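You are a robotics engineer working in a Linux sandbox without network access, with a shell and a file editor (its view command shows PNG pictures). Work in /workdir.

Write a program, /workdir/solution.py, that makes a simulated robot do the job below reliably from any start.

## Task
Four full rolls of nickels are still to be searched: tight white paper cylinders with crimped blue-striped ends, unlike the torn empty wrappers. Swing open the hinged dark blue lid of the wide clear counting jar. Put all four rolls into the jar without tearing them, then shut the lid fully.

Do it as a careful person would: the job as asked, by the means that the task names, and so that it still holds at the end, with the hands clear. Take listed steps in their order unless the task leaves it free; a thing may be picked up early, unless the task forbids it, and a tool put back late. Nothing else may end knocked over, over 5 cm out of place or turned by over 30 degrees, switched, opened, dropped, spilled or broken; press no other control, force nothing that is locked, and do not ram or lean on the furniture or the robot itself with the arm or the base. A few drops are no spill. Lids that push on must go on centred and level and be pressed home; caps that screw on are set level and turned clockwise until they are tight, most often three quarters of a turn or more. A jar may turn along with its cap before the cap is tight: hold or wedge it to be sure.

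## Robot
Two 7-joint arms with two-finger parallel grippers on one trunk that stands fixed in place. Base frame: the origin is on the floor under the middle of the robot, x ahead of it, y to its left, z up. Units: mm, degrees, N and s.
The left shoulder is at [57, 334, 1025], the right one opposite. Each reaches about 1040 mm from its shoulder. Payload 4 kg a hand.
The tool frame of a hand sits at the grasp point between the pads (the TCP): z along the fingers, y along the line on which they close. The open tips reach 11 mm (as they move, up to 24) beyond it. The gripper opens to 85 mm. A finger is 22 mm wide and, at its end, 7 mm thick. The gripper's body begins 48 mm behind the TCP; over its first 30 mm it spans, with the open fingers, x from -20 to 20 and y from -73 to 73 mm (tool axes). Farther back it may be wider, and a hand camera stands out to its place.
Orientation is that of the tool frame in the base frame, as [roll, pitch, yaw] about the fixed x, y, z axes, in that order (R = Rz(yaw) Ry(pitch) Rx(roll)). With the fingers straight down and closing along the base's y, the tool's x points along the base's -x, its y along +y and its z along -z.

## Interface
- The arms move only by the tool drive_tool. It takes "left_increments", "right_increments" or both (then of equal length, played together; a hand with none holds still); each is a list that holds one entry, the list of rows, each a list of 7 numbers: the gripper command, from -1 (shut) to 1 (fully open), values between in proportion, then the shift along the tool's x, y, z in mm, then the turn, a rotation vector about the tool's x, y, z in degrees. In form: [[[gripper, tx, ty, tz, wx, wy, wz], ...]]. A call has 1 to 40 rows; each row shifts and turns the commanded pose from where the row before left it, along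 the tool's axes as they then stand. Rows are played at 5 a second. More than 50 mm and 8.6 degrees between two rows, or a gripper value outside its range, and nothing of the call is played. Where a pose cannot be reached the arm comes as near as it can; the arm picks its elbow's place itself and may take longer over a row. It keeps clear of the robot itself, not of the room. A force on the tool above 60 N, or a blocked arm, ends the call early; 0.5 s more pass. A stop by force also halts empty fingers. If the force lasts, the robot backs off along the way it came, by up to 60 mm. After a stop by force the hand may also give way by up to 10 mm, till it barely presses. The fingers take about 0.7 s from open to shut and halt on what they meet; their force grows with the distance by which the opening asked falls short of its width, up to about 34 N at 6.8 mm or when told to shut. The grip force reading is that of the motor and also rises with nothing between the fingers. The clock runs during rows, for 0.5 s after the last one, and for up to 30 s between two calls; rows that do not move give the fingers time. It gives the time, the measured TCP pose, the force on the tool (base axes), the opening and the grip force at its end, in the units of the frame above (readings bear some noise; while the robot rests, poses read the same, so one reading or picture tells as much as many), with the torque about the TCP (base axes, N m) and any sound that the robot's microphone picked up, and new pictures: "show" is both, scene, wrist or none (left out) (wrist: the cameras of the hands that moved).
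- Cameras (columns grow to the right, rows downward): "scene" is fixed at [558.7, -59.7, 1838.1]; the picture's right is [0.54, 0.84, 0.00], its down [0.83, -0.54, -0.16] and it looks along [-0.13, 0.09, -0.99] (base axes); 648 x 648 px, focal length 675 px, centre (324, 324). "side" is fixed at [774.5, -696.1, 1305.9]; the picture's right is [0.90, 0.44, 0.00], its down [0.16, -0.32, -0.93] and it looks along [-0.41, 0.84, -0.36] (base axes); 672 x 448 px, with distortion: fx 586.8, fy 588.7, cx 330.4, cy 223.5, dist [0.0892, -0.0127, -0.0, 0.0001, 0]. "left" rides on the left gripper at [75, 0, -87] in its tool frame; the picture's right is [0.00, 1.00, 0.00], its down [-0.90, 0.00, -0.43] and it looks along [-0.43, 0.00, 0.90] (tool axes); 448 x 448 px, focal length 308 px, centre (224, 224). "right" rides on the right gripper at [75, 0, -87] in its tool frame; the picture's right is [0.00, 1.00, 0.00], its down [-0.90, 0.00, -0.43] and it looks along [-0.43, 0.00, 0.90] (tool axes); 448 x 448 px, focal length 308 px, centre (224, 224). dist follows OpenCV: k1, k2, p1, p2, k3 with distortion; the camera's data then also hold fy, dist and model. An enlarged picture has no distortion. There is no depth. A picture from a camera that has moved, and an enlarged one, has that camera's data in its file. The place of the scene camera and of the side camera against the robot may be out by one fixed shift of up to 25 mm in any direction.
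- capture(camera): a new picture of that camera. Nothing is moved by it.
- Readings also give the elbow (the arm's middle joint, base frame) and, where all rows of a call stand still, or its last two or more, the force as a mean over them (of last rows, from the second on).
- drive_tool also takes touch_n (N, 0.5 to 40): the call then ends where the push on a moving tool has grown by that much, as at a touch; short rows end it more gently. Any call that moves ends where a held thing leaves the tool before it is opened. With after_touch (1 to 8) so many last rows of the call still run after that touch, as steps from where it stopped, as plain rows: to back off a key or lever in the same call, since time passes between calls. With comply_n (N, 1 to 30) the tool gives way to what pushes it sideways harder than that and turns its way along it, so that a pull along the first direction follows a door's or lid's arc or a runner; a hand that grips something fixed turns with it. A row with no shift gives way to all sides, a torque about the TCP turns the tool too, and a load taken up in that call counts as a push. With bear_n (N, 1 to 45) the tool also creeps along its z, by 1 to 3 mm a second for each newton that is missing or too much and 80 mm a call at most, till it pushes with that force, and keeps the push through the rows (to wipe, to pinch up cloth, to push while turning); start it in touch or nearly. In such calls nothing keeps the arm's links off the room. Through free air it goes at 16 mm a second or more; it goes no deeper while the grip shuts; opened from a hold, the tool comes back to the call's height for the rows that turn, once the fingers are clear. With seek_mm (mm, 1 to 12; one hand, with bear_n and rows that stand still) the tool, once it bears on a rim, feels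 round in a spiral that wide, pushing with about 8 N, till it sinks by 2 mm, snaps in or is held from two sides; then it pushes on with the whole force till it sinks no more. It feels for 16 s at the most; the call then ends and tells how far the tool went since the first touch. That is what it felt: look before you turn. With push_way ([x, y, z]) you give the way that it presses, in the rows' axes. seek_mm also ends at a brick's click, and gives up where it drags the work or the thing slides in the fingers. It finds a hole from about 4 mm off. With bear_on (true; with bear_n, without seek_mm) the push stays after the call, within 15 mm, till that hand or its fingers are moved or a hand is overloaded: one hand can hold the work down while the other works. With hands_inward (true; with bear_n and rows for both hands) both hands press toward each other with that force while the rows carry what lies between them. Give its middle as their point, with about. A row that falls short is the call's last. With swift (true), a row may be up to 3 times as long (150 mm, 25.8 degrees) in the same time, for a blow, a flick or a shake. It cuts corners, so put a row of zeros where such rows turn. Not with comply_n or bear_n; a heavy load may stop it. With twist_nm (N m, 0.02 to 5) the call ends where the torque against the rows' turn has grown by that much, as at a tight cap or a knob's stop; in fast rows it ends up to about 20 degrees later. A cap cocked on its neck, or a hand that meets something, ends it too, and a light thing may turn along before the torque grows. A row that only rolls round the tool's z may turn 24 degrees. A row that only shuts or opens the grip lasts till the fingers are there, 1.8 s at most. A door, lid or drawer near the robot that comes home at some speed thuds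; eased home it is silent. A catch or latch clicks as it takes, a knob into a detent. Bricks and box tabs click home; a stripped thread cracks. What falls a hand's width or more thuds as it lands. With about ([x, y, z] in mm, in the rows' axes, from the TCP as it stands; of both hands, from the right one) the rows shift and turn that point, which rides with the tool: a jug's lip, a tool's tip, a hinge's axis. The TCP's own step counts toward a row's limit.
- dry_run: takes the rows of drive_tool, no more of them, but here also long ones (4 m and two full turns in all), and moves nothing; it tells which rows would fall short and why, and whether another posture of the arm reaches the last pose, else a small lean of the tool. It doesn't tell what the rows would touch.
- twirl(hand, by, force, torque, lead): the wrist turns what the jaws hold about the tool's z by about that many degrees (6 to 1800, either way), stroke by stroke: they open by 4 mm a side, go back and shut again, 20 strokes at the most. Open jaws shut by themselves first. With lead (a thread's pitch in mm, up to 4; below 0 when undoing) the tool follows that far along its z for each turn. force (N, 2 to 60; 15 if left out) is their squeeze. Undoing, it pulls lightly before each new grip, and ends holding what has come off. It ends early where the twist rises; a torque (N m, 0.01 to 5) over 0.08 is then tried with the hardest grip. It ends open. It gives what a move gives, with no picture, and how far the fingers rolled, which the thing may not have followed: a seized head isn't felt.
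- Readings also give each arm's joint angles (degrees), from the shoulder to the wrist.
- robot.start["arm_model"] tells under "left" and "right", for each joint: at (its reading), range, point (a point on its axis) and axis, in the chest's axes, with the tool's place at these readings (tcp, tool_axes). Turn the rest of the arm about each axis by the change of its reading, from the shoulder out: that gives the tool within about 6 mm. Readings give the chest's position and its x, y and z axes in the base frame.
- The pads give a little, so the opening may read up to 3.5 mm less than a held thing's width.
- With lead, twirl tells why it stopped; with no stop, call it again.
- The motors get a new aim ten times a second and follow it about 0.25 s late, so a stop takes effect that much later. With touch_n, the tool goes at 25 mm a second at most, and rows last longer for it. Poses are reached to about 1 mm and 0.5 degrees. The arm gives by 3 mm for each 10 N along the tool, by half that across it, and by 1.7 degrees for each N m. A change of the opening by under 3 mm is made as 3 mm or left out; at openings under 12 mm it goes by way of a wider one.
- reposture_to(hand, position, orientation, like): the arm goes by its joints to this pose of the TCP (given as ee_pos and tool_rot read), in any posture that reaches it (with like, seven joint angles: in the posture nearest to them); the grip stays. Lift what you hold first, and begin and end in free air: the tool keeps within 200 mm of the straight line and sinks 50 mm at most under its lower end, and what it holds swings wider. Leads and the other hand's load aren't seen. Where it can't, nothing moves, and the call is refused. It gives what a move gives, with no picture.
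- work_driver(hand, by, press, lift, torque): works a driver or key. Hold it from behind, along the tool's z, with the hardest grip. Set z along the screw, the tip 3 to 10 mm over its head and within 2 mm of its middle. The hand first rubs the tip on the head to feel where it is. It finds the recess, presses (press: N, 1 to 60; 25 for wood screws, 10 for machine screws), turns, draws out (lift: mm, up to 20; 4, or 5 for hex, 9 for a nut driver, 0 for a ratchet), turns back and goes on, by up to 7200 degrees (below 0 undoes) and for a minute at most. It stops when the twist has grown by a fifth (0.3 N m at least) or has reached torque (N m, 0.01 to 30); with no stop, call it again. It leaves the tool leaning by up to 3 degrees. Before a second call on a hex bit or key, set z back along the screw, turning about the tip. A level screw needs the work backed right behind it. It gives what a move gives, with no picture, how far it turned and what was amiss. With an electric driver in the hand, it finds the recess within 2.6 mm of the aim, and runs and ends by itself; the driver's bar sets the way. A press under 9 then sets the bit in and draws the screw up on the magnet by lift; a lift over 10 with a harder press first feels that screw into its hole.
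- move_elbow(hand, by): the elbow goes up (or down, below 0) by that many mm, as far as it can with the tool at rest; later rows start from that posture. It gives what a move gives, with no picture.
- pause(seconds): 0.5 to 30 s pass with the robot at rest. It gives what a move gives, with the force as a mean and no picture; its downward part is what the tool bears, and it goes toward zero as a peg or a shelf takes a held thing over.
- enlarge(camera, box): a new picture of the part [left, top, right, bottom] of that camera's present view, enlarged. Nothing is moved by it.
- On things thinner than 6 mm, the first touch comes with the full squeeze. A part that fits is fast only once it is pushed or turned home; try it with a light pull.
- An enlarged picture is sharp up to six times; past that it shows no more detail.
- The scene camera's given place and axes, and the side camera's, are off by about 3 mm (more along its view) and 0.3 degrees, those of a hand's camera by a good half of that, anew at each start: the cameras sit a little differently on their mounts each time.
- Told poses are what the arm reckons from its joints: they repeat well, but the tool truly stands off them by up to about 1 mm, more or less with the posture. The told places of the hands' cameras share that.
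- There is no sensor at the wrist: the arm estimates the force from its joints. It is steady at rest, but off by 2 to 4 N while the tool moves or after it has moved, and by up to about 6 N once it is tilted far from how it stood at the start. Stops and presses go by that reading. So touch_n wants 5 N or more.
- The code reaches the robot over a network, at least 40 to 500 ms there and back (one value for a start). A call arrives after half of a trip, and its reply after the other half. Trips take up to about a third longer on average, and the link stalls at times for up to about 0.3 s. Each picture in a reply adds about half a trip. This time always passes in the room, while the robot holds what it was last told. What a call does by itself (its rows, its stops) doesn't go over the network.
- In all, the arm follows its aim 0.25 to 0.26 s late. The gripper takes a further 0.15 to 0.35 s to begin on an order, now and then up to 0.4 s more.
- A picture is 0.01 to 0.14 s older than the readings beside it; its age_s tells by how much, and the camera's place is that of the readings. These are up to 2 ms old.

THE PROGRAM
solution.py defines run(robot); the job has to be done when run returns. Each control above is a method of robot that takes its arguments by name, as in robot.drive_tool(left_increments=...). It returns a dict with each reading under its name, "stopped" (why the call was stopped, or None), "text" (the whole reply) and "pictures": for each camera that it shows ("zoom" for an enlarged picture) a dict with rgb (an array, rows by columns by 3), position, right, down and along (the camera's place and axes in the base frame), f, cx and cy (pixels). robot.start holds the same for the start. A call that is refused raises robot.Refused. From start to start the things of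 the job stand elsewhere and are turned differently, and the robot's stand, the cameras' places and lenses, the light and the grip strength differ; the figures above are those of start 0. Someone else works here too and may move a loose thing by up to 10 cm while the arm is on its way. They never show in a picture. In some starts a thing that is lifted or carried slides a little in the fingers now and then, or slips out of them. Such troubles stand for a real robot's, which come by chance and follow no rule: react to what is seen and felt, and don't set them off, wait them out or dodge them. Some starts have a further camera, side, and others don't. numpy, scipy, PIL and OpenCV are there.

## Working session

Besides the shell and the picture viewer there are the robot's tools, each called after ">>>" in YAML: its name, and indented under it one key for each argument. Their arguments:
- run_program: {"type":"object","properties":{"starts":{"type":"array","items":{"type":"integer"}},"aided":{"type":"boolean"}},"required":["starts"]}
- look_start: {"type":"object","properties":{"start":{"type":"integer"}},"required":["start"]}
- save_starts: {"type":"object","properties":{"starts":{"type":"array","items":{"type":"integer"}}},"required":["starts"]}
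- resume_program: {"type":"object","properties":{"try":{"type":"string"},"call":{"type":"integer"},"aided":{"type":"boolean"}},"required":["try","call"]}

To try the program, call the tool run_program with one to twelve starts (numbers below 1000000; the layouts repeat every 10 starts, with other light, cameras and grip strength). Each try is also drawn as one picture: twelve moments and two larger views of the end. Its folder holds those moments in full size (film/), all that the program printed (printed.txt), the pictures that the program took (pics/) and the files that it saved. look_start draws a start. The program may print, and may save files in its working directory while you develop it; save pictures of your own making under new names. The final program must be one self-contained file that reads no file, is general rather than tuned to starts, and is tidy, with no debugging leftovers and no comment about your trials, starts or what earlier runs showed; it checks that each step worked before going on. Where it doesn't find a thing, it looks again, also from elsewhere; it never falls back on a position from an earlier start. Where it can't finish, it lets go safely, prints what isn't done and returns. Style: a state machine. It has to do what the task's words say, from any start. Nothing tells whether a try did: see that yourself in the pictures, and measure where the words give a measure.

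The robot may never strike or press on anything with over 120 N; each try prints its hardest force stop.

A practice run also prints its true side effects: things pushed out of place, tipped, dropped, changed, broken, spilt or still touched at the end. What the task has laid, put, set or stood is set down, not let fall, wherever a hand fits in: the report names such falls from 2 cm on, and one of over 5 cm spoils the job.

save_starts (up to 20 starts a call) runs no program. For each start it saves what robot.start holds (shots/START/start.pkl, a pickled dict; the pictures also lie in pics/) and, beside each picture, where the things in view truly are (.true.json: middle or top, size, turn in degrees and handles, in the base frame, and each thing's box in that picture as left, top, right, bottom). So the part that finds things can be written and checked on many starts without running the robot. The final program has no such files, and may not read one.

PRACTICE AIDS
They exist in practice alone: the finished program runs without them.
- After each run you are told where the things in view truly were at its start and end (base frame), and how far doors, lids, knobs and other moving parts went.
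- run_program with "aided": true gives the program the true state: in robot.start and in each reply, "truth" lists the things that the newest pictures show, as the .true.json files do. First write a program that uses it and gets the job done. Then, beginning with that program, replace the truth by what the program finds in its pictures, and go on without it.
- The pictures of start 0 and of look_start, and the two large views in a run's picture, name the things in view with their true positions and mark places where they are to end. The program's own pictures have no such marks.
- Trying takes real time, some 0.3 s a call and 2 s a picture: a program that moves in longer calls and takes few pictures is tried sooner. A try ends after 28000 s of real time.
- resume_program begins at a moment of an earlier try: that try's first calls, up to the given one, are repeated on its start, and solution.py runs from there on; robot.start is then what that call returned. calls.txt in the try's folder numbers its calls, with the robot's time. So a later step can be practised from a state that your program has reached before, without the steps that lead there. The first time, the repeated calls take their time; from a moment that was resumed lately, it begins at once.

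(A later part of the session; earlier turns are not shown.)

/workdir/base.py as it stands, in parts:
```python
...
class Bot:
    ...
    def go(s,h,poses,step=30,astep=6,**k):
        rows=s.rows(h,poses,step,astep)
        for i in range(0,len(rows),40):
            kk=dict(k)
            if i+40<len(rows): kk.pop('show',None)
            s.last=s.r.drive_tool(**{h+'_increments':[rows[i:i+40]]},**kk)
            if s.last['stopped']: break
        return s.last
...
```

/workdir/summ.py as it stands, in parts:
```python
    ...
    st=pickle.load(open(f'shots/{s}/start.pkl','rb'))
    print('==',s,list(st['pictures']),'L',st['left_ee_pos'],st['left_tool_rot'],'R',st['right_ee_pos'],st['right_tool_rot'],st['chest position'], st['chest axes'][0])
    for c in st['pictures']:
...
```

View /workdir/v/z.png

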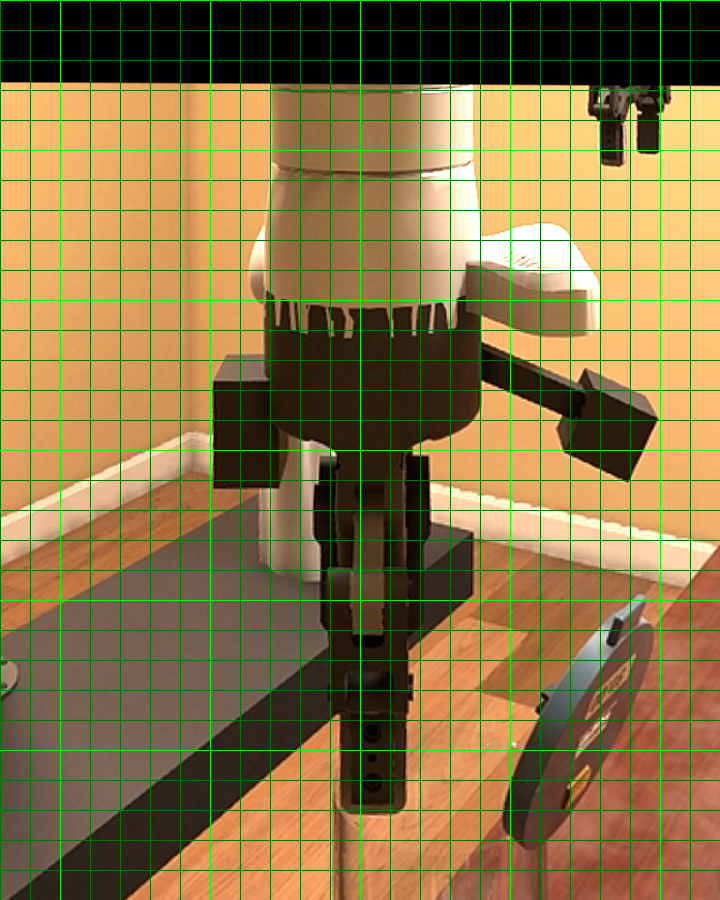

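```bash
mkdir -p /workdir/src; cd /workdir/src; cat > a_geometry.py <<'E'
"""Open the counting jar, stand the four nickel rolls in it and shut it again.

The job is a state machine (class Job). Things are found coarsely with the
fixed cameras and measured with a hand's camera just before they are touched.
The lid is swung with its tab caught loosely between the fingers. The hand is
wider than the jar, so each roll goes in upright, held by its upper end; a roll
that lies down is first stood up on the table.

Units are mm and degrees, in the base frame. A pose is six numbers: the TCP's
place, the lean of the hand (the wrist's tilt toward x and toward y) and its
spin (the heading of the hand's camera).
"""
import itertools
from dataclasses import dataclass, replace

import cv2
import numpy as np
from scipy import ndimage, optimize
from scipy.spatial import ConvexHull
from scipy.spatial.transform import Rotation

ROLL_COUNT = 4
ROLL_RADIUS = 11.5
ROLL_LENGTH = 79.0

JAR_RADIUS = 55.0
JAR_BORE = 52.0
JAR_HEIGHT = 130.0
JAR_FLOOR = 4.0

# The lid is measured from its hinge: along the lid, across it, and up from it.
HINGE_OFFSET = 58.5
HINGE_HEIGHT = 133.0
LID_RADIUS = 57.0
LID_UNDERSIDE = -3.0
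LID_TOP = 9.0
LID_OPEN = 110.0
TAB_END = 128.5
TAB_HALF_WIDTH = 14.0
TAB_UNDERSIDE = 3.5
TAB_TOP = 8.5

FULL_OPENING = 85.0
CAMERA_PLACE = np.array([75.0, 0.0, -87.0])
UP = np.array([0.0, 0.0, 1.0])


# ---------------------------------------------------------------- geometry

def length(vectors):
    return np.linalg.norm(vectors, axis=-1)


def unit(vectors):
    return vectors / np.maximum(length(vectors), 1e-9)[..., None]


def dot(first, second):
    return np.sum(first * second, axis=-1)


def sin(degrees):
    return np.sin(np.radians(degrees))


def cos(degrees):
    return np.cos(np.radians(degrees))


def wrap(degrees):
    return (degrees + 180.0) % 360.0 - 180.0


def direction(heading):
    """The level unit vector, or vectors, with this heading."""
    return np.stack([cos(heading), sin(heading), np.zeros_like(heading, float)], -1)


def heading_of(vector):
    return np.degrees(np.arctan2(vector[..., 1], vector[..., 0]))


def apart(first, second):
    """The level distance between places."""
    return length(np.asarray(first)[..., :2] - np.asarray(second)[..., :2])


def axes_of(poses):
    """The tool's axes, as matrix columns, at a pose or at each of many."""
    poses = np.asarray(poses, float)
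    flat = poses.reshape(-1, 6)
    x = direction(flat[:, 5])
    z = np.broadcast_to(-UP, x.shape)
    lean = Rotation.from_rotvec(np.c_[-flat[:, 4], flat[:, 3], 0 * flat[:, 3]], degrees=True)
    axes = lean.as_matrix() @ np.stack([x, np.cross(z, x), z], -1)
    return axes.reshape(poses.shape[:-1] + (3, 3))


def pose_of(place, axes):
    back = -axes[:, 2]
    lean = unit(back[:2]) * np.degrees(np.arccos(np.clip(back[2], -1, 1)))
    upright = Rotation.from_rotvec([lean[1], -lean[0], 0], degrees=True).apply(axes[:, 0].copy())
    return np.r_[place, lean, heading_of(upright)]


def shifted(poses, shift):
    moved = np.array(poses, float)
    moved[..., :3] += shift
    return moved


def backed_off(poses, distance):
    return shifted(poses, -distance * axes_of(poses)[..., 2])


def unwound(poses):
    """The same poses without jumps of a whole turn in their spin."""
    poses = np.array(poses, float)
    poses[:, 5] = np.unwrap(poses[:, 5], period=360.0)
    return poses


def in_steps(waypoints, step, turn, eased=False):
    """Poses along straight legs, at most `step` mm and `turn` degrees apart."""
    poses = [np.asarray(waypoints[0], float)]
    for first, second in zip(waypoints[:-1], waypoints[1:]):
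        leg = np.asarray(second) - first
        size = max(length(leg[:3]) / step, (length(leg[3:5]) + abs(leg[5])) / turn)
        if size < 1e-3:
            continue
        shares = np.ones(int(np.ceil(size)))
        if eased:
            shares = np.r_[0.2, 0.6, shares[1:], 0.6, 0.2] if size > 1 else np.array([0.6, 0.4])
        poses.extend(first + np.outer(np.cumsum(shares) / shares.sum(), leg))
    return np.array(poses)


def box_distance(*excesses):
    """Signed distance to a box or cylinder, from the excess over each half size."""
    outside = np.sqrt(sum(np.maximum(excess, 0) ** 2 for excess in excesses))
    return outside + np.minimum(np.maximum.reduce(excesses), 0)


@dataclass(eq=False)
class Jar:
    foot: np.ndarray
    heading: float
    lid: float

    @property
    def front(self):
        """The level direction from the hinge to the shut lid's tab."""
        return direction(self.heading)

    @property
    def across(self):
        return direction(self.heading + 90.0)

    @property
    def rim(self):
        return self.foot + JAR_HEIGHT * UP

    @property
    def hinge(self):
        return self.foot - HINGE_OFFSET * self.front + HINGE_HEIGHT * UP

    def swung(self, angle):
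        """Rows: along, across and up from a lid that stands at this angle."""
        return np.array([cos(angle) * self.front + sin(angle) * UP, self.across,
                         cos(angle) * UP - sin(angle) * self.front])

    def on_lid(self, points):
        return self.hinge + np.asarray(points) @ self.swung(self.lid)

    def body_distance(self, points, hollow=False):
        radius = apart(points, self.foot)
        wall = np.maximum(radius - JAR_RADIUS, JAR_BORE - radius) if hollow else radius - JAR_RADIUS
        return box_distance(wall, points[..., 2] - self.rim[2])

    def lid_distance(self, points):
        along, across, up = np.moveaxis((points - self.hinge) @ self.swung(self.lid).T, -1, 0)
        middle = along - HINGE_OFFSET
        disc = box_distance(np.hypot(middle, across) - LID_RADIUS, abs(up - 3.5) - 6.5)
        tab = box_distance(abs(middle - 3.5) - 66.5, abs(across) - 16.0, abs(up - 4.0) - 6.0)
        counter = box_distance(abs(middle) - 6.0, abs(across) - 14.0, abs(up + 8.0) - 10.0)
        return np.minimum.reduce([disc, tab, counter])

    def distance(self, points):
        return np.minimum(self.body_distance(points), self.lid_distance(points))


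@dataclass(eq=False)
class Roll:
    middle: np.ndarray
    axis: np.ndarray

    @property
    def stands(self):
        return abs(self.axis[2]) > 0.7

    @property
    def top(self):
        return self.middle + UP * (ROLL_LENGTH / 2 if self.stands else ROLL_RADIUS)

    def distance(self, points):
        offset = points - self.middle
        along = offset @ self.axis
        radius = np.sqrt(np.maximum(dot(offset, offset) - along ** 2, 0))
        return box_distance(radius - ROLL_RADIUS, abs(along) - ROLL_LENGTH / 2)

    def surface(self):
        rings = Rotation.align_vectors(self.axis, UP)[0].apply(
            ROLL_RADIUS * direction(np.arange(0.0, 360.0, 45.0)))
        spine = np.outer(np.linspace(-0.5, 0.5, 6) * ROLL_LENGTH, self.axis)
        return (self.middle + spine[:, None] + rings).reshape(-1, 3)


def standing_roll(foot):
    return Roll(np.asarray(foot, float) + UP * ROLL_LENGTH / 2, UP)


E
cat > b_planning.py <<'E'
# ---------------------------------------------------------------- the robot's shape and reach

def finger_reach(opening):
    """How far the fingertips stand out beyond the TCP at this opening."""
    return np.sqrt(57.15 ** 2 - (opening / 2 - 4.9) ** 2) - 32.5


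def hand_surface(opening):
    """Points on the hand and the wrist, in the tool's axes."""
    tip, pad = finger_reach(opening), opening / 2
    knuckle = (np.interp(opening, [23, 85], [65, 73]), np.interp(opening, [23, 85], [-70, -85]))
    pad_outline = [(pad, tip - 38), (pad, tip), (pad + 6.5, tip), (pad + 13.5, tip - 7),
                   (pad + 13.5, tip - 37)]
    link_outline = [(pad + 13.5, tip - 38), (pad + 27, tip - 44), (pad + 32, tip - 50), knuckle,
                    (knuckle[0] - 6, knuckle[1] - 10)]
    strut_outline = [(pad + 13, tip - 42), (20, -85)]
    points = []
    for outline, half_width, spacing in ((pad_outline, 11, 9), (link_outline, 14, 9),
                                         (strut_outline, 20, 16)):
        for first, second in zip(outline[:-1], outline[1:]):
            count = int(np.ceil(length(np.subtract(second, first)) / spacing))
            for y, z in np.linspace(first, second, count, endpoint=False):
                points += [(x, side * y, z) for x in (-half_width, half_width) for side in (-1, 1)]
    for xs, ys, zs in (((-54,), (-16, 0, 16), (-82, -102, -122)),
                       ((62, 85, 96), (-15, 15), (-80, -100)),
                       ((50, 77), (-45, 0, 45), (-132, -160)),
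                       ((-20, 20), (0,), (-48,))):
        points += itertools.product(xs, ys, zs)
    ring = direction(np.arange(0.0, 360.0, 36.0))
    for z in range(-90, -370, -30):
        points += list(ring * (39 if z > -200 else 48) + z * UP)
    return np.array(points, float)


def placed(points, poses):
    """Points given in the tool's axes, in the base frame at each pose."""
    poses = np.asarray(poses)
    return poses[..., None, :3] + points @ np.swapaxes(axes_of(poses), -1, -2)


def clearance(points, poses, obstacles):
    """For each pose, the least distance from these points of the tool to any obstacle."""
    cloud = placed(points, poses)
    return np.min([distance(cloud).min(-1) for distance in obstacles], 0)


class Arm:
    """One arm's reach, reckoned with its elbow straight up."""

    def __init__(self, name, start):
        model = start["arm_model"][name]
        points = np.array(model["point"] + [model["tcp"]]) @ np.array(start["chest axes"])
        points += start["chest position"]
        self.name = name
        self.shoulder = np.r_[points[0, :2], points[1, 2]]
        self.trunk = np.array(start["chest position"])
        self.upper = length(points[3] - points[1])
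        self.fore = length(points[5] - points[3])
        self.hand = length(points[7] - points[5])
        self.sense = np.sign(model["axis"][0][2])
        self.outward = np.sign(self.shoulder[1])
        self.rest = np.r_[self.shoulder + [270, 170 * self.outward, 130], 0, 0, 0]

    def joints(self, poses):
        """The wrist's place and the seven joint angles at these poses."""
        axes = axes_of(poses)
        tool = axes[..., 2]
        wrist = np.asarray(poses)[..., :3] - self.hand * tool
        span, line = length(wrist - self.shoulder), unit(wrist - self.shoulder)

        def corner(side, other):
            cosine = (span ** 2 + side ** 2 - other ** 2) / (2 * span * side)
            return np.degrees(np.arccos(np.clip(cosine, -1, 1)))

        def twist(first, second, about):
            return np.degrees(np.arctan2(dot(np.cross(first, second), about), dot(first, second)))

        raised, dropped = corner(self.upper, self.fore), corner(self.fore, self.upper)
        level = unit(np.cross(UP, line))
        forearm = cos(dropped)[..., None] * line - sin(dropped)[..., None] * np.cross(line, level)
        bend = unit(np.cross(forearm, tool))
        return wrist, np.stack([
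            self.sense * heading_of(line), np.degrees(np.arccos(line[..., 2])) - raised, 0 * span,
            raised + dropped, -self.sense * twist(level, bend, forearm), twist(forearm, tool, bend),
            -self.sense * twist(np.cross(tool, bend), axes[..., 0], tool)], -1)

    def strain(self, poses):
        """0 for an easy pose, 1 near a limit, infinite where the arm should not go."""
        wrist, joints = self.joints(poses)
        joints = abs(joints)
        spare = self.upper + self.fore - length(wrist - self.shoulder)
        measures = ((spare, 50, 8), (joints[..., 3], 120, 139), (joints[..., 4], 90, 150),
                    (joints[..., 5], 98, 114), (joints[..., 5], 40, 16), (joints[..., 6], 125, 166),
                    (apart(wrist, self.trunk), 300, 220), (apart(wrist, self.shoulder), 240, 150))
        shares = np.array([np.maximum((value - easy) / (limit - easy), 0)
                           for value, easy, limit in measures])
        return np.where(shares.max(0) > 1, np.inf, np.sum(shares ** 2, 0))


def effort(waypoints):
    legs = np.diff(waypoints, axis=0)
    return np.sum(length(legs[:, :3]) + 2.0 * length(legs[:, 3:5]) + 0.7 * abs(legs[:, 5]))


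def plan_route(arm, start, goal, points, obstacles, margin=22.0):
    """The shortest of a family of arches from pose to pose that is free and in reach."""
    margin = min(margin, clearance(points, [start, goal], obstacles).min() - 3.0)
    toward_shoulder = unit((arm.shoulder - (start + goal)[:3] / 2)[:2])
    detours = [np.zeros(3)] + [size * direction(heading) for size in (90.0, 180.0)
                               for heading in range(0, 360, 45)]
    nearest = wrap(goal[5] - start[5])
    routes = []
    for spin in (nearest, nearest - np.copysign(360.0, nearest)):
        end = np.r_[goal[:5], start[5] + spin]
        routes.append(np.array([start, end]))
        for rise, steep, detour, lean in itertools.product(
                (0, 50, 110, 190), (0.0, 0.5, 1.0), detours, (None, 0.0, 25.0)):
            height = max(start[2], end[2]) + rise
            middle = shifted((start + end) / 2, detour)
            middle[2] = height
            if lean is not None:
                middle[3:5] = lean * toward_shoulder
            routes.append(np.array([start, shifted(start, steep * (height - start[2]) * UP), middle,
                                    shifted(end, steep * (height - end[2]) * UP), end]))
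    allowed = min(arm.strain(start), 3.0) + 0.3
    best, best_cost = None, np.inf
    for route in sorted(routes, key=effort):
        if effort(route) >= best_cost:
            break
        poses = in_steps(route, 20.0, 8.0)[1:]
        if not len(poses):
            return route
        strain = arm.strain(poses)
        if np.isinf(arm.strain(start)):
            strain = strain[min(np.argmax(np.isfinite(strain)), 6):]
        cost = effort(route) + 250.0 * max(strain.max() - max(allowed, strain[-1] + 0.3), 0)
        if (cost < best_cost and clearance(points, poses[::4], obstacles).min() >= margin
                and clearance(points, poses, obstacles).min() >= margin):
            best, best_cost = route, cost
    return best


# ---------------------------------------------------------------- swinging the lid

@dataclass
class Swing:
    """A way to swing the lid with its edge caught loosely between the fingers.

    One pad lies under the tab like a ramp, `ramp` degrees from level, and steepens
    to `last` as the lid rises. The hand may lie over toward the hinge's line by
    `skew`, which eases to `last_skew`. `side` tells which finger is the lower one.
    """
    arm: Arm
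    ramp: float
    last: float
    skew: float
    last_skew: float
    side: int

    @staticmethod
    def opening(angle):
        return float(np.interp(angle, [0, 10, 45], [38, 38, 25]))

    def pose(self, jar, angle, gap=0.0):
        """The pose at which the lower pad is `gap` off a lid at this angle."""
        slope = np.interp(angle, [self.ramp - 10, LID_OPEN], [self.ramp, self.last])
        skew = np.interp(angle, [25, 95], [self.skew, self.last_skew])
        depth = np.interp(angle, [self.ramp - 25, self.ramp], [14, 25])
        outward, across, normal = jar.swung(slope)
        rim = HINGE_OFFSET + LID_RADIUS
        profile = replace(jar, lid=angle).on_lid(
            [(TAB_END, 0, TAB_UNDERSIDE), (rim, 0, LID_UNDERSIDE), (TAB_END - depth, 0, LID_UNDERSIDE)])
        face = (profile[:3 if slope < angle else 2] @ normal).min() - gap
        corner = profile[0] + (face - profile[0] @ normal) * normal - depth * outward
        back = cos(skew) * outward + sin(skew) * across
        tip = corner - np.clip(skew / 30, -1, 1) * 11 * (cos(skew) * across - sin(skew) * outward)
        opening = self.opening(angle)
        y = self.side * normal
        return pose_of(tip + normal * opening / 2 + back * finger_reach(opening),
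                       np.column_stack([np.cross(back, y), y, -back]))

    def path(self, jar, angles):
        return unwound([self.pose(jar, angle) for angle in angles])

    def at_tab(self, jar):
        """From free air to just under the shut lid's tab."""
        under = self.pose(jar, 0.0, gap=5.0)
        outward = jar.swung(self.ramp)[0]
        return np.array([backed_off(shifted(under, 45 * outward + 20 * UP), 30),
                         shifted(under, 30 * outward), under])

    def at_edge(self, jar):
        """From free air to astride the open lid's edge."""
        astride = self.pose(jar, LID_OPEN, gap=3.0)
        return np.array([shifted(astride, 60 * jar.swung(LID_OPEN)[0]), astride])


def plan_swings(arms, jar, obstacles):
    """Ways to swing the lid, the easiest first."""
    options = []
    points = hand_surface(38.0)
    for arm, ramp, last, skew, keep, side in itertools.product(
            arms, (35, 40, 45), (90, 105), (0, -25, 25, -45, 45, -60, 60), (0, 1), (-1, 1)):
        if keep and not skew:
            continue
        swing = Swing(arm, ramp, last, skew, skew * keep, side)
        poses = np.vstack([swing.at_tab(jar), swing.path(jar, np.arange(0, 111, 10)),
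                           swing.at_edge(jar)[::-1]])
        strain = arm.strain(poses).max()
        if np.isfinite(strain) and clearance(points, poses[:7], obstacles).min() > 12:
            options.append((strain + (skew / 60) ** 2 + ((ramp - 35) / 14) ** 2, swing))
    return [swing for _, swing in sorted(options, key=lambda option: option[0])]


E
cd ..; cat > t_plan.py <<'E'
import pickle,time,json,glob,numpy as np
exec(open('src/a_geometry.py').read()+open('src/b_planning.py').read())
st=pickle.load(open('shots/0/start.pkl','rb'))
arms=[Arm(n,st) for n in('left','right')]
for a in arms: print(a.shoulder,a.upper,a.fore,a.hand,a.sense, a.strain(a.rest), a.joints(a.rest)[1].round())
print(len(hand_surface(23)))
for p,r,q in (([403.1,-124.1,1009.7],[160.2,-0.1,85.4],[35.2,5.7,-7.0,111.3,19.4,50.7,32.5]),([555.1,-137.1,1011.3],[-169.9,0.1,85.4],[16.2,39.9,-5.9,56.1,-0.5,93.3,64.3]),([333.3,-119.0,957.9],[-179.8,35.1,175.4],[43.7,5.9,-24.7,132.4,54.9,45.6,66.2])):
    R=Rotation.from_euler('xyz',r,degrees=True).as_matrix(); P=pose_of(np.array(p),R)
    print(np.abs(axes_of(P)-R).max(),arms[1].joints(P)[1].round(1),q)
def layout(s):
    th={}
    for f in glob.glob(f'shots/{s}/pics/*.true.json'):
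        for t in json.load(open(f))['things']: th[(t['name'],tuple(t['centre']))]=t
    J=[t for k,t in th.items() if k[0]=='counting jar'][0]
    jar=Jar(np.array(J['centre'])-65*UP,J['yaw']-90,0.)
    rolls=[Roll(np.array(t['centre']),UP if t['tilt']<45 else direction(0.)) for k,t in th.items() if k[0]=='nickel roll']
    return jar,rolls
if __name__=='__main__':
  for s in range(10):
    jar,rolls=layout(s); t=time.time()
    o=plan_swings(arms,jar,[r.distance for r in rolls]+[lambda p:p[...,2]-760])
    w=o[0]; print(s,jar.foot,round(jar.heading),len(o),w.arm.name,w.ramp,w.last,w.skew,w.last_skew,w.side,'strain',w.arm.strain(w.path(jar,np.arange(0,111,10))).max().round(2),round(time.time()-t,2))
  rng=np.random.default_rng(0); bad=0
  for k in range(60):
    jar=Jar(np.array([rng.uniform(380,640),rng.uniform(-350,80),760]),rng.uniform(0,360),0.)
    o=plan_swings(arms,jar,[lambda p:p[...,2]-760])
    if len(o)<3: print(jar,len(o))
E
python3 t_plan.py
```

```text
[  60.066  329.988 1024.9  ] 420.8289928418925 314.4393485625067 309.50021001609224 -1.0 0.0 [-32.   1.   0.  86.   0.  93.  32.]
[  59.934 -330.012 1024.9  ] 420.7782076137409 314.470656350317 309.50021001609224 1.0 0.0 [-32.   1.   0.  86.  -0.  93.  32.]
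247
6.106226635438361e-16 [ 41.9   5.5   0.  111.5  18.5  50.5  33.3] [35.2, 5.7, -7.0, 111.3, 19.4, 50.7, 32.5]
4.718447854656915e-16 [19.  39.6  0.  56.4 -3.9 93.3 66.5] [16.2, 39.9, -5.9, 56.1, -0.5, 93.3, 64.3]
1.6653345369377348e-16 [ 67.    4.7   0.  133.1  52.7  43.4  68.4] [43.7, 5.9, -24.7, 132.4, 54.9, 45.6, 66.2]
0 [ 448. -128.  760.] -185 6 right 40 90 -45 0 1 strain 0.2 1.03
1 [ 444. -138.  760.] -252 18 right 40 90 0 0 1 strain 0.0 1.06
2 [ 456. -255.  760.] -11 29 right 40 90 -60 0 -1 strain 0.07 1.07
3 [408. -87. 760.] -84 27 right 35 90 0 0 -1 strain 0.0 1.07
4 [ 455. -235.  760.] -123 39 right 35 90 25 0 -1 strain 0.0 1.16
5 [487. -32. 760.] 75 53 left 35 90 25 25 1 strain 0.19 1.11
6 [ 520. -187.  760.] 40 22 left 35 90 25 25 1 strain 0.0 1.1
7 [507. -67. 760.] 28 33 left 40 90 25 0 1 strain 0.0 1.01
8 [ 536. -218.  760.] 83 26 right 35 90 25 0 1 strain 0.0 1.05
9 [488. -19. 760.] -236 18 right 40 90 0 0 1 strain 0.0 1.13
Jar(foot=array([623.11883018,   0.81702827, 760.        ]), heading=0.9858600612533142, lid=0.0) 0
Jar(foot=array([ 540.00012899, -185.01865167,  760.        ]), heading=358.99557688411596, lid=0.0) 0
Jar(foot=array([621.13022144,  66.20826167, 760.        ]), heading=5.294269787532944, lid=0.0) 0
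Jar(foot=array([ 629.3601871 , -191.15610323,  760.        ]), heading=198.9401437876634, lid=0.0) 0
```

```bash
cd /workdir; ls; ls src runs v 2>/dev/null | head -80; cat src/a_geometry.py
```

```text
base.py
e1.py
e2.py
e3.py
e4.py
e5.py
mon.py
mont.py
pics
rect.py
rect2.py
rect3.py
runs
shots
solution.py
src
start0
summ.py
t_plan.py
v
runs:
002_start0
002_start2
003_start2
004_start0
005_start0
006_start0
007_start0
008_start0
009_start0

src:
a_geometry.py
b_planning.py

v:
scene_a.png
scene_b.png
side_a.png
z.png
"""Open the counting jar, stand the four nickel rolls in it and shut it again.

The job is a state machine (class Job). Things are found coarsely with the
fixed cameras and measured with a hand's camera just before they are touched.
The lid is swung with its tab caught loosely between the fingers. The hand is
wider than the jar, so each roll goes in upright, held by its upper end; a roll
that lies down is first stood up on the table.

Units are mm and degrees, in the base frame. A pose is six numbers: the TCP's
place, the lean of the hand (the wrist's tilt toward x and toward y) and its
spin (the heading of the hand's camera).
"""
import itertools
from dataclasses import dataclass, replace

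import cv2
import numpy as np
from scipy import ndimage, optimize
from scipy.spatial import ConvexHull
from scipy.spatial.transform import Rotation

ROLL_COUNT = 4
ROLL_RADIUS = 11.5
ROLL_LENGTH = 79.0

JAR_RADIUS = 55.0
JAR_BORE = 52.0
JAR_HEIGHT = 130.0
JAR_FLOOR = 4.0

# The lid is measured from its hinge: along the lid, across it, and up from it.
HINGE_OFFSET = 58.5
HINGE_HEIGHT = 133.0
LID_RADIUS = 57.0
LID_UNDERSIDE = -3.0
LID_TOP = 9.0
LID_OPEN = 110.0
TAB_END = 128.5
TAB_HALF_WIDTH = 14.0
TAB_UNDERSIDE = 3.5
TAB_TOP = 8.5

FULL_OPENING = 85.0
CAMERA_PLACE = np.array([75.0, 0.0, -87.0])
UP = np.array([0.0, 0.0, 1.0])


# ---------------------------------------------------------------- geometry

def length(vectors):
    return np.linalg.norm(vectors, axis=-1)


def unit(vectors):
    return vectors / np.maximum(length(vectors), 1e-9)[..., None]


def dot(first, second):
    return np.sum(first * second, axis=-1)


def sin(degrees):
    return np.sin(np.radians(degrees))


def cos(degrees):
    return np.cos(np.radians(degrees))


def wrap(degrees):
    return (degrees + 180.0) % 360.0 - 180.0


def direction(heading):
    """The level unit vector, or vectors, with this heading."""
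    return np.stack([cos(heading), sin(heading), np.zeros_like(heading, float)], -1)


def heading_of(vector):
    return np.degrees(np.arctan2(vector[..., 1], vector[..., 0]))


def apart(first, second):
    """The level distance between places."""
    return length(np.asarray(first)[..., :2] - np.asarray(second)[..., :2])


def axes_of(poses):
    """The tool's axes, as matrix columns, at a pose or at each of many."""
    poses = np.asarray(poses, float)
    flat = poses.reshape(-1, 6)
    x = direction(flat[:, 5])
    z = np.broadcast_to(-UP, x.shape)
    lean = Rotation.from_rotvec(np.c_[-flat[:, 4], flat[:, 3], 0 * flat[:, 3]], degrees=True)
    axes = lean.as_matrix() @ np.stack([x, np.cross(z, x), z], -1)
    return axes.reshape(poses.shape[:-1] + (3, 3))


def pose_of(place, axes):
    back = -axes[:, 2]
    lean = unit(back[:2]) * np.degrees(np.arccos(np.clip(back[2], -1, 1)))
    upright = Rotation.from_rotvec([lean[1], -lean[0], 0], degrees=True).apply(axes[:, 0].copy())
    return np.r_[place, lean, heading_of(upright)]


def shifted(poses, shift):
    moved = np.array(poses, float)
    moved[..., :3] += shift
    return moved


def backed_off(poses, distance):
    return shifted(poses, -distance * axes_of(poses)[..., 2])


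def unwound(poses):
    """The same poses without jumps of a whole turn in their spin."""
    poses = np.array(poses, float)
    poses[:, 5] = np.unwrap(poses[:, 5], period=360.0)
    return poses


def in_steps(waypoints, step, turn, eased=False):
    """Poses along straight legs, at most `step` mm and `turn` degrees apart."""
    poses = [np.asarray(waypoints[0], float)]
    for first, second in zip(waypoints[:-1], waypoints[1:]):
        leg = np.asarray(second) - first
        size = max(length(leg[:3]) / step, (length(leg[3:5]) + abs(leg[5])) / turn)
        if size < 1e-3:
            continue
        shares = np.ones(int(np.ceil(size)))
        if eased:
            shares = np.r_[0.2, 0.6, shares[1:], 0.6, 0.2] if size > 1 else np.array([0.6, 0.4])
        poses.extend(first + np.outer(np.cumsum(shares) / shares.sum(), leg))
    return np.array(poses)


def box_distance(*excesses):
    """Signed distance to a box or cylinder, from the excess over each half size."""
    outside = np.sqrt(sum(np.maximum(excess, 0) ** 2 for excess in excesses))
    return outside + np.minimum(np.maximum.reduce(excesses), 0)


@dataclass(eq=False)
class Jar:
    foot: np.ndarray
    heading: float
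    lid: float

    @property
    def front(self):
        """The level direction from the hinge to the shut lid's tab."""
        return direction(self.heading)

    @property
    def across(self):
        return direction(self.heading + 90.0)

    @property
    def rim(self):
        return self.foot + JAR_HEIGHT * UP

    @property
    def hinge(self):
        return self.foot - HINGE_OFFSET * self.front + HINGE_HEIGHT * UP

    def swung(self, angle):
        """Rows: along, across and up from a lid that stands at this angle."""
        return np.array([cos(angle) * self.front + sin(angle) * UP, self.across,
                         cos(angle) * UP - sin(angle) * self.front])

    def on_lid(self, points):
        return self.hinge + np.asarray(points) @ self.swung(self.lid)

    def body_distance(self, points, hollow=False):
        radius = apart(points, self.foot)
        wall = np.maximum(radius - JAR_RADIUS, JAR_BORE - radius) if hollow else radius - JAR_RADIUS
        return box_distance(wall, points[..., 2] - self.rim[2])

    def lid_distance(self, points):
        along, across, up = np.moveaxis((points - self.hinge) @ self.swung(self.lid).T, -1, 0)
        middle = along - HINGE_OFFSET
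        disc = box_distance(np.hypot(middle, across) - LID_RADIUS, abs(up - 3.5) - 6.5)
        tab = box_distance(abs(middle - 3.5) - 66.5, abs(across) - 16.0, abs(up - 4.0) - 6.0)
        counter = box_distance(abs(middle) - 6.0, abs(across) - 14.0, abs(up + 8.0) - 10.0)
        return np.minimum.reduce([disc, tab, counter])

    def distance(self, points):
        return np.minimum(self.body_distance(points), self.lid_distance(points))


@dataclass(eq=False)
class Roll:
    middle: np.ndarray
    axis: np.ndarray

    @property
    def stands(self):
        return abs(self.axis[2]) > 0.7

    @property
    def top(self):
        return self.middle + UP * (ROLL_LENGTH / 2 if self.stands else ROLL_RADIUS)

    def distance(self, points):
        offset = points - self.middle
        along = offset @ self.axis
        radius = np.sqrt(np.maximum(dot(offset, offset) - along ** 2, 0))
        return box_distance(radius - ROLL_RADIUS, abs(along) - ROLL_LENGTH / 2)

    def surface(self):
        rings = Rotation.align_vectors(self.axis, UP)[0].apply(
            ROLL_RADIUS * direction(np.arange(0.0, 360.0, 45.0)))
        spine = np.outer(np.linspace(-0.5, 0.5, 6) * ROLL_LENGTH, self.axis)
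        return (self.middle + spine[:, None] + rings).reshape(-1, 3)


def standing_roll(foot):
    return Roll(np.asarray(foot, float) + UP * ROLL_LENGTH / 2, UP)
```

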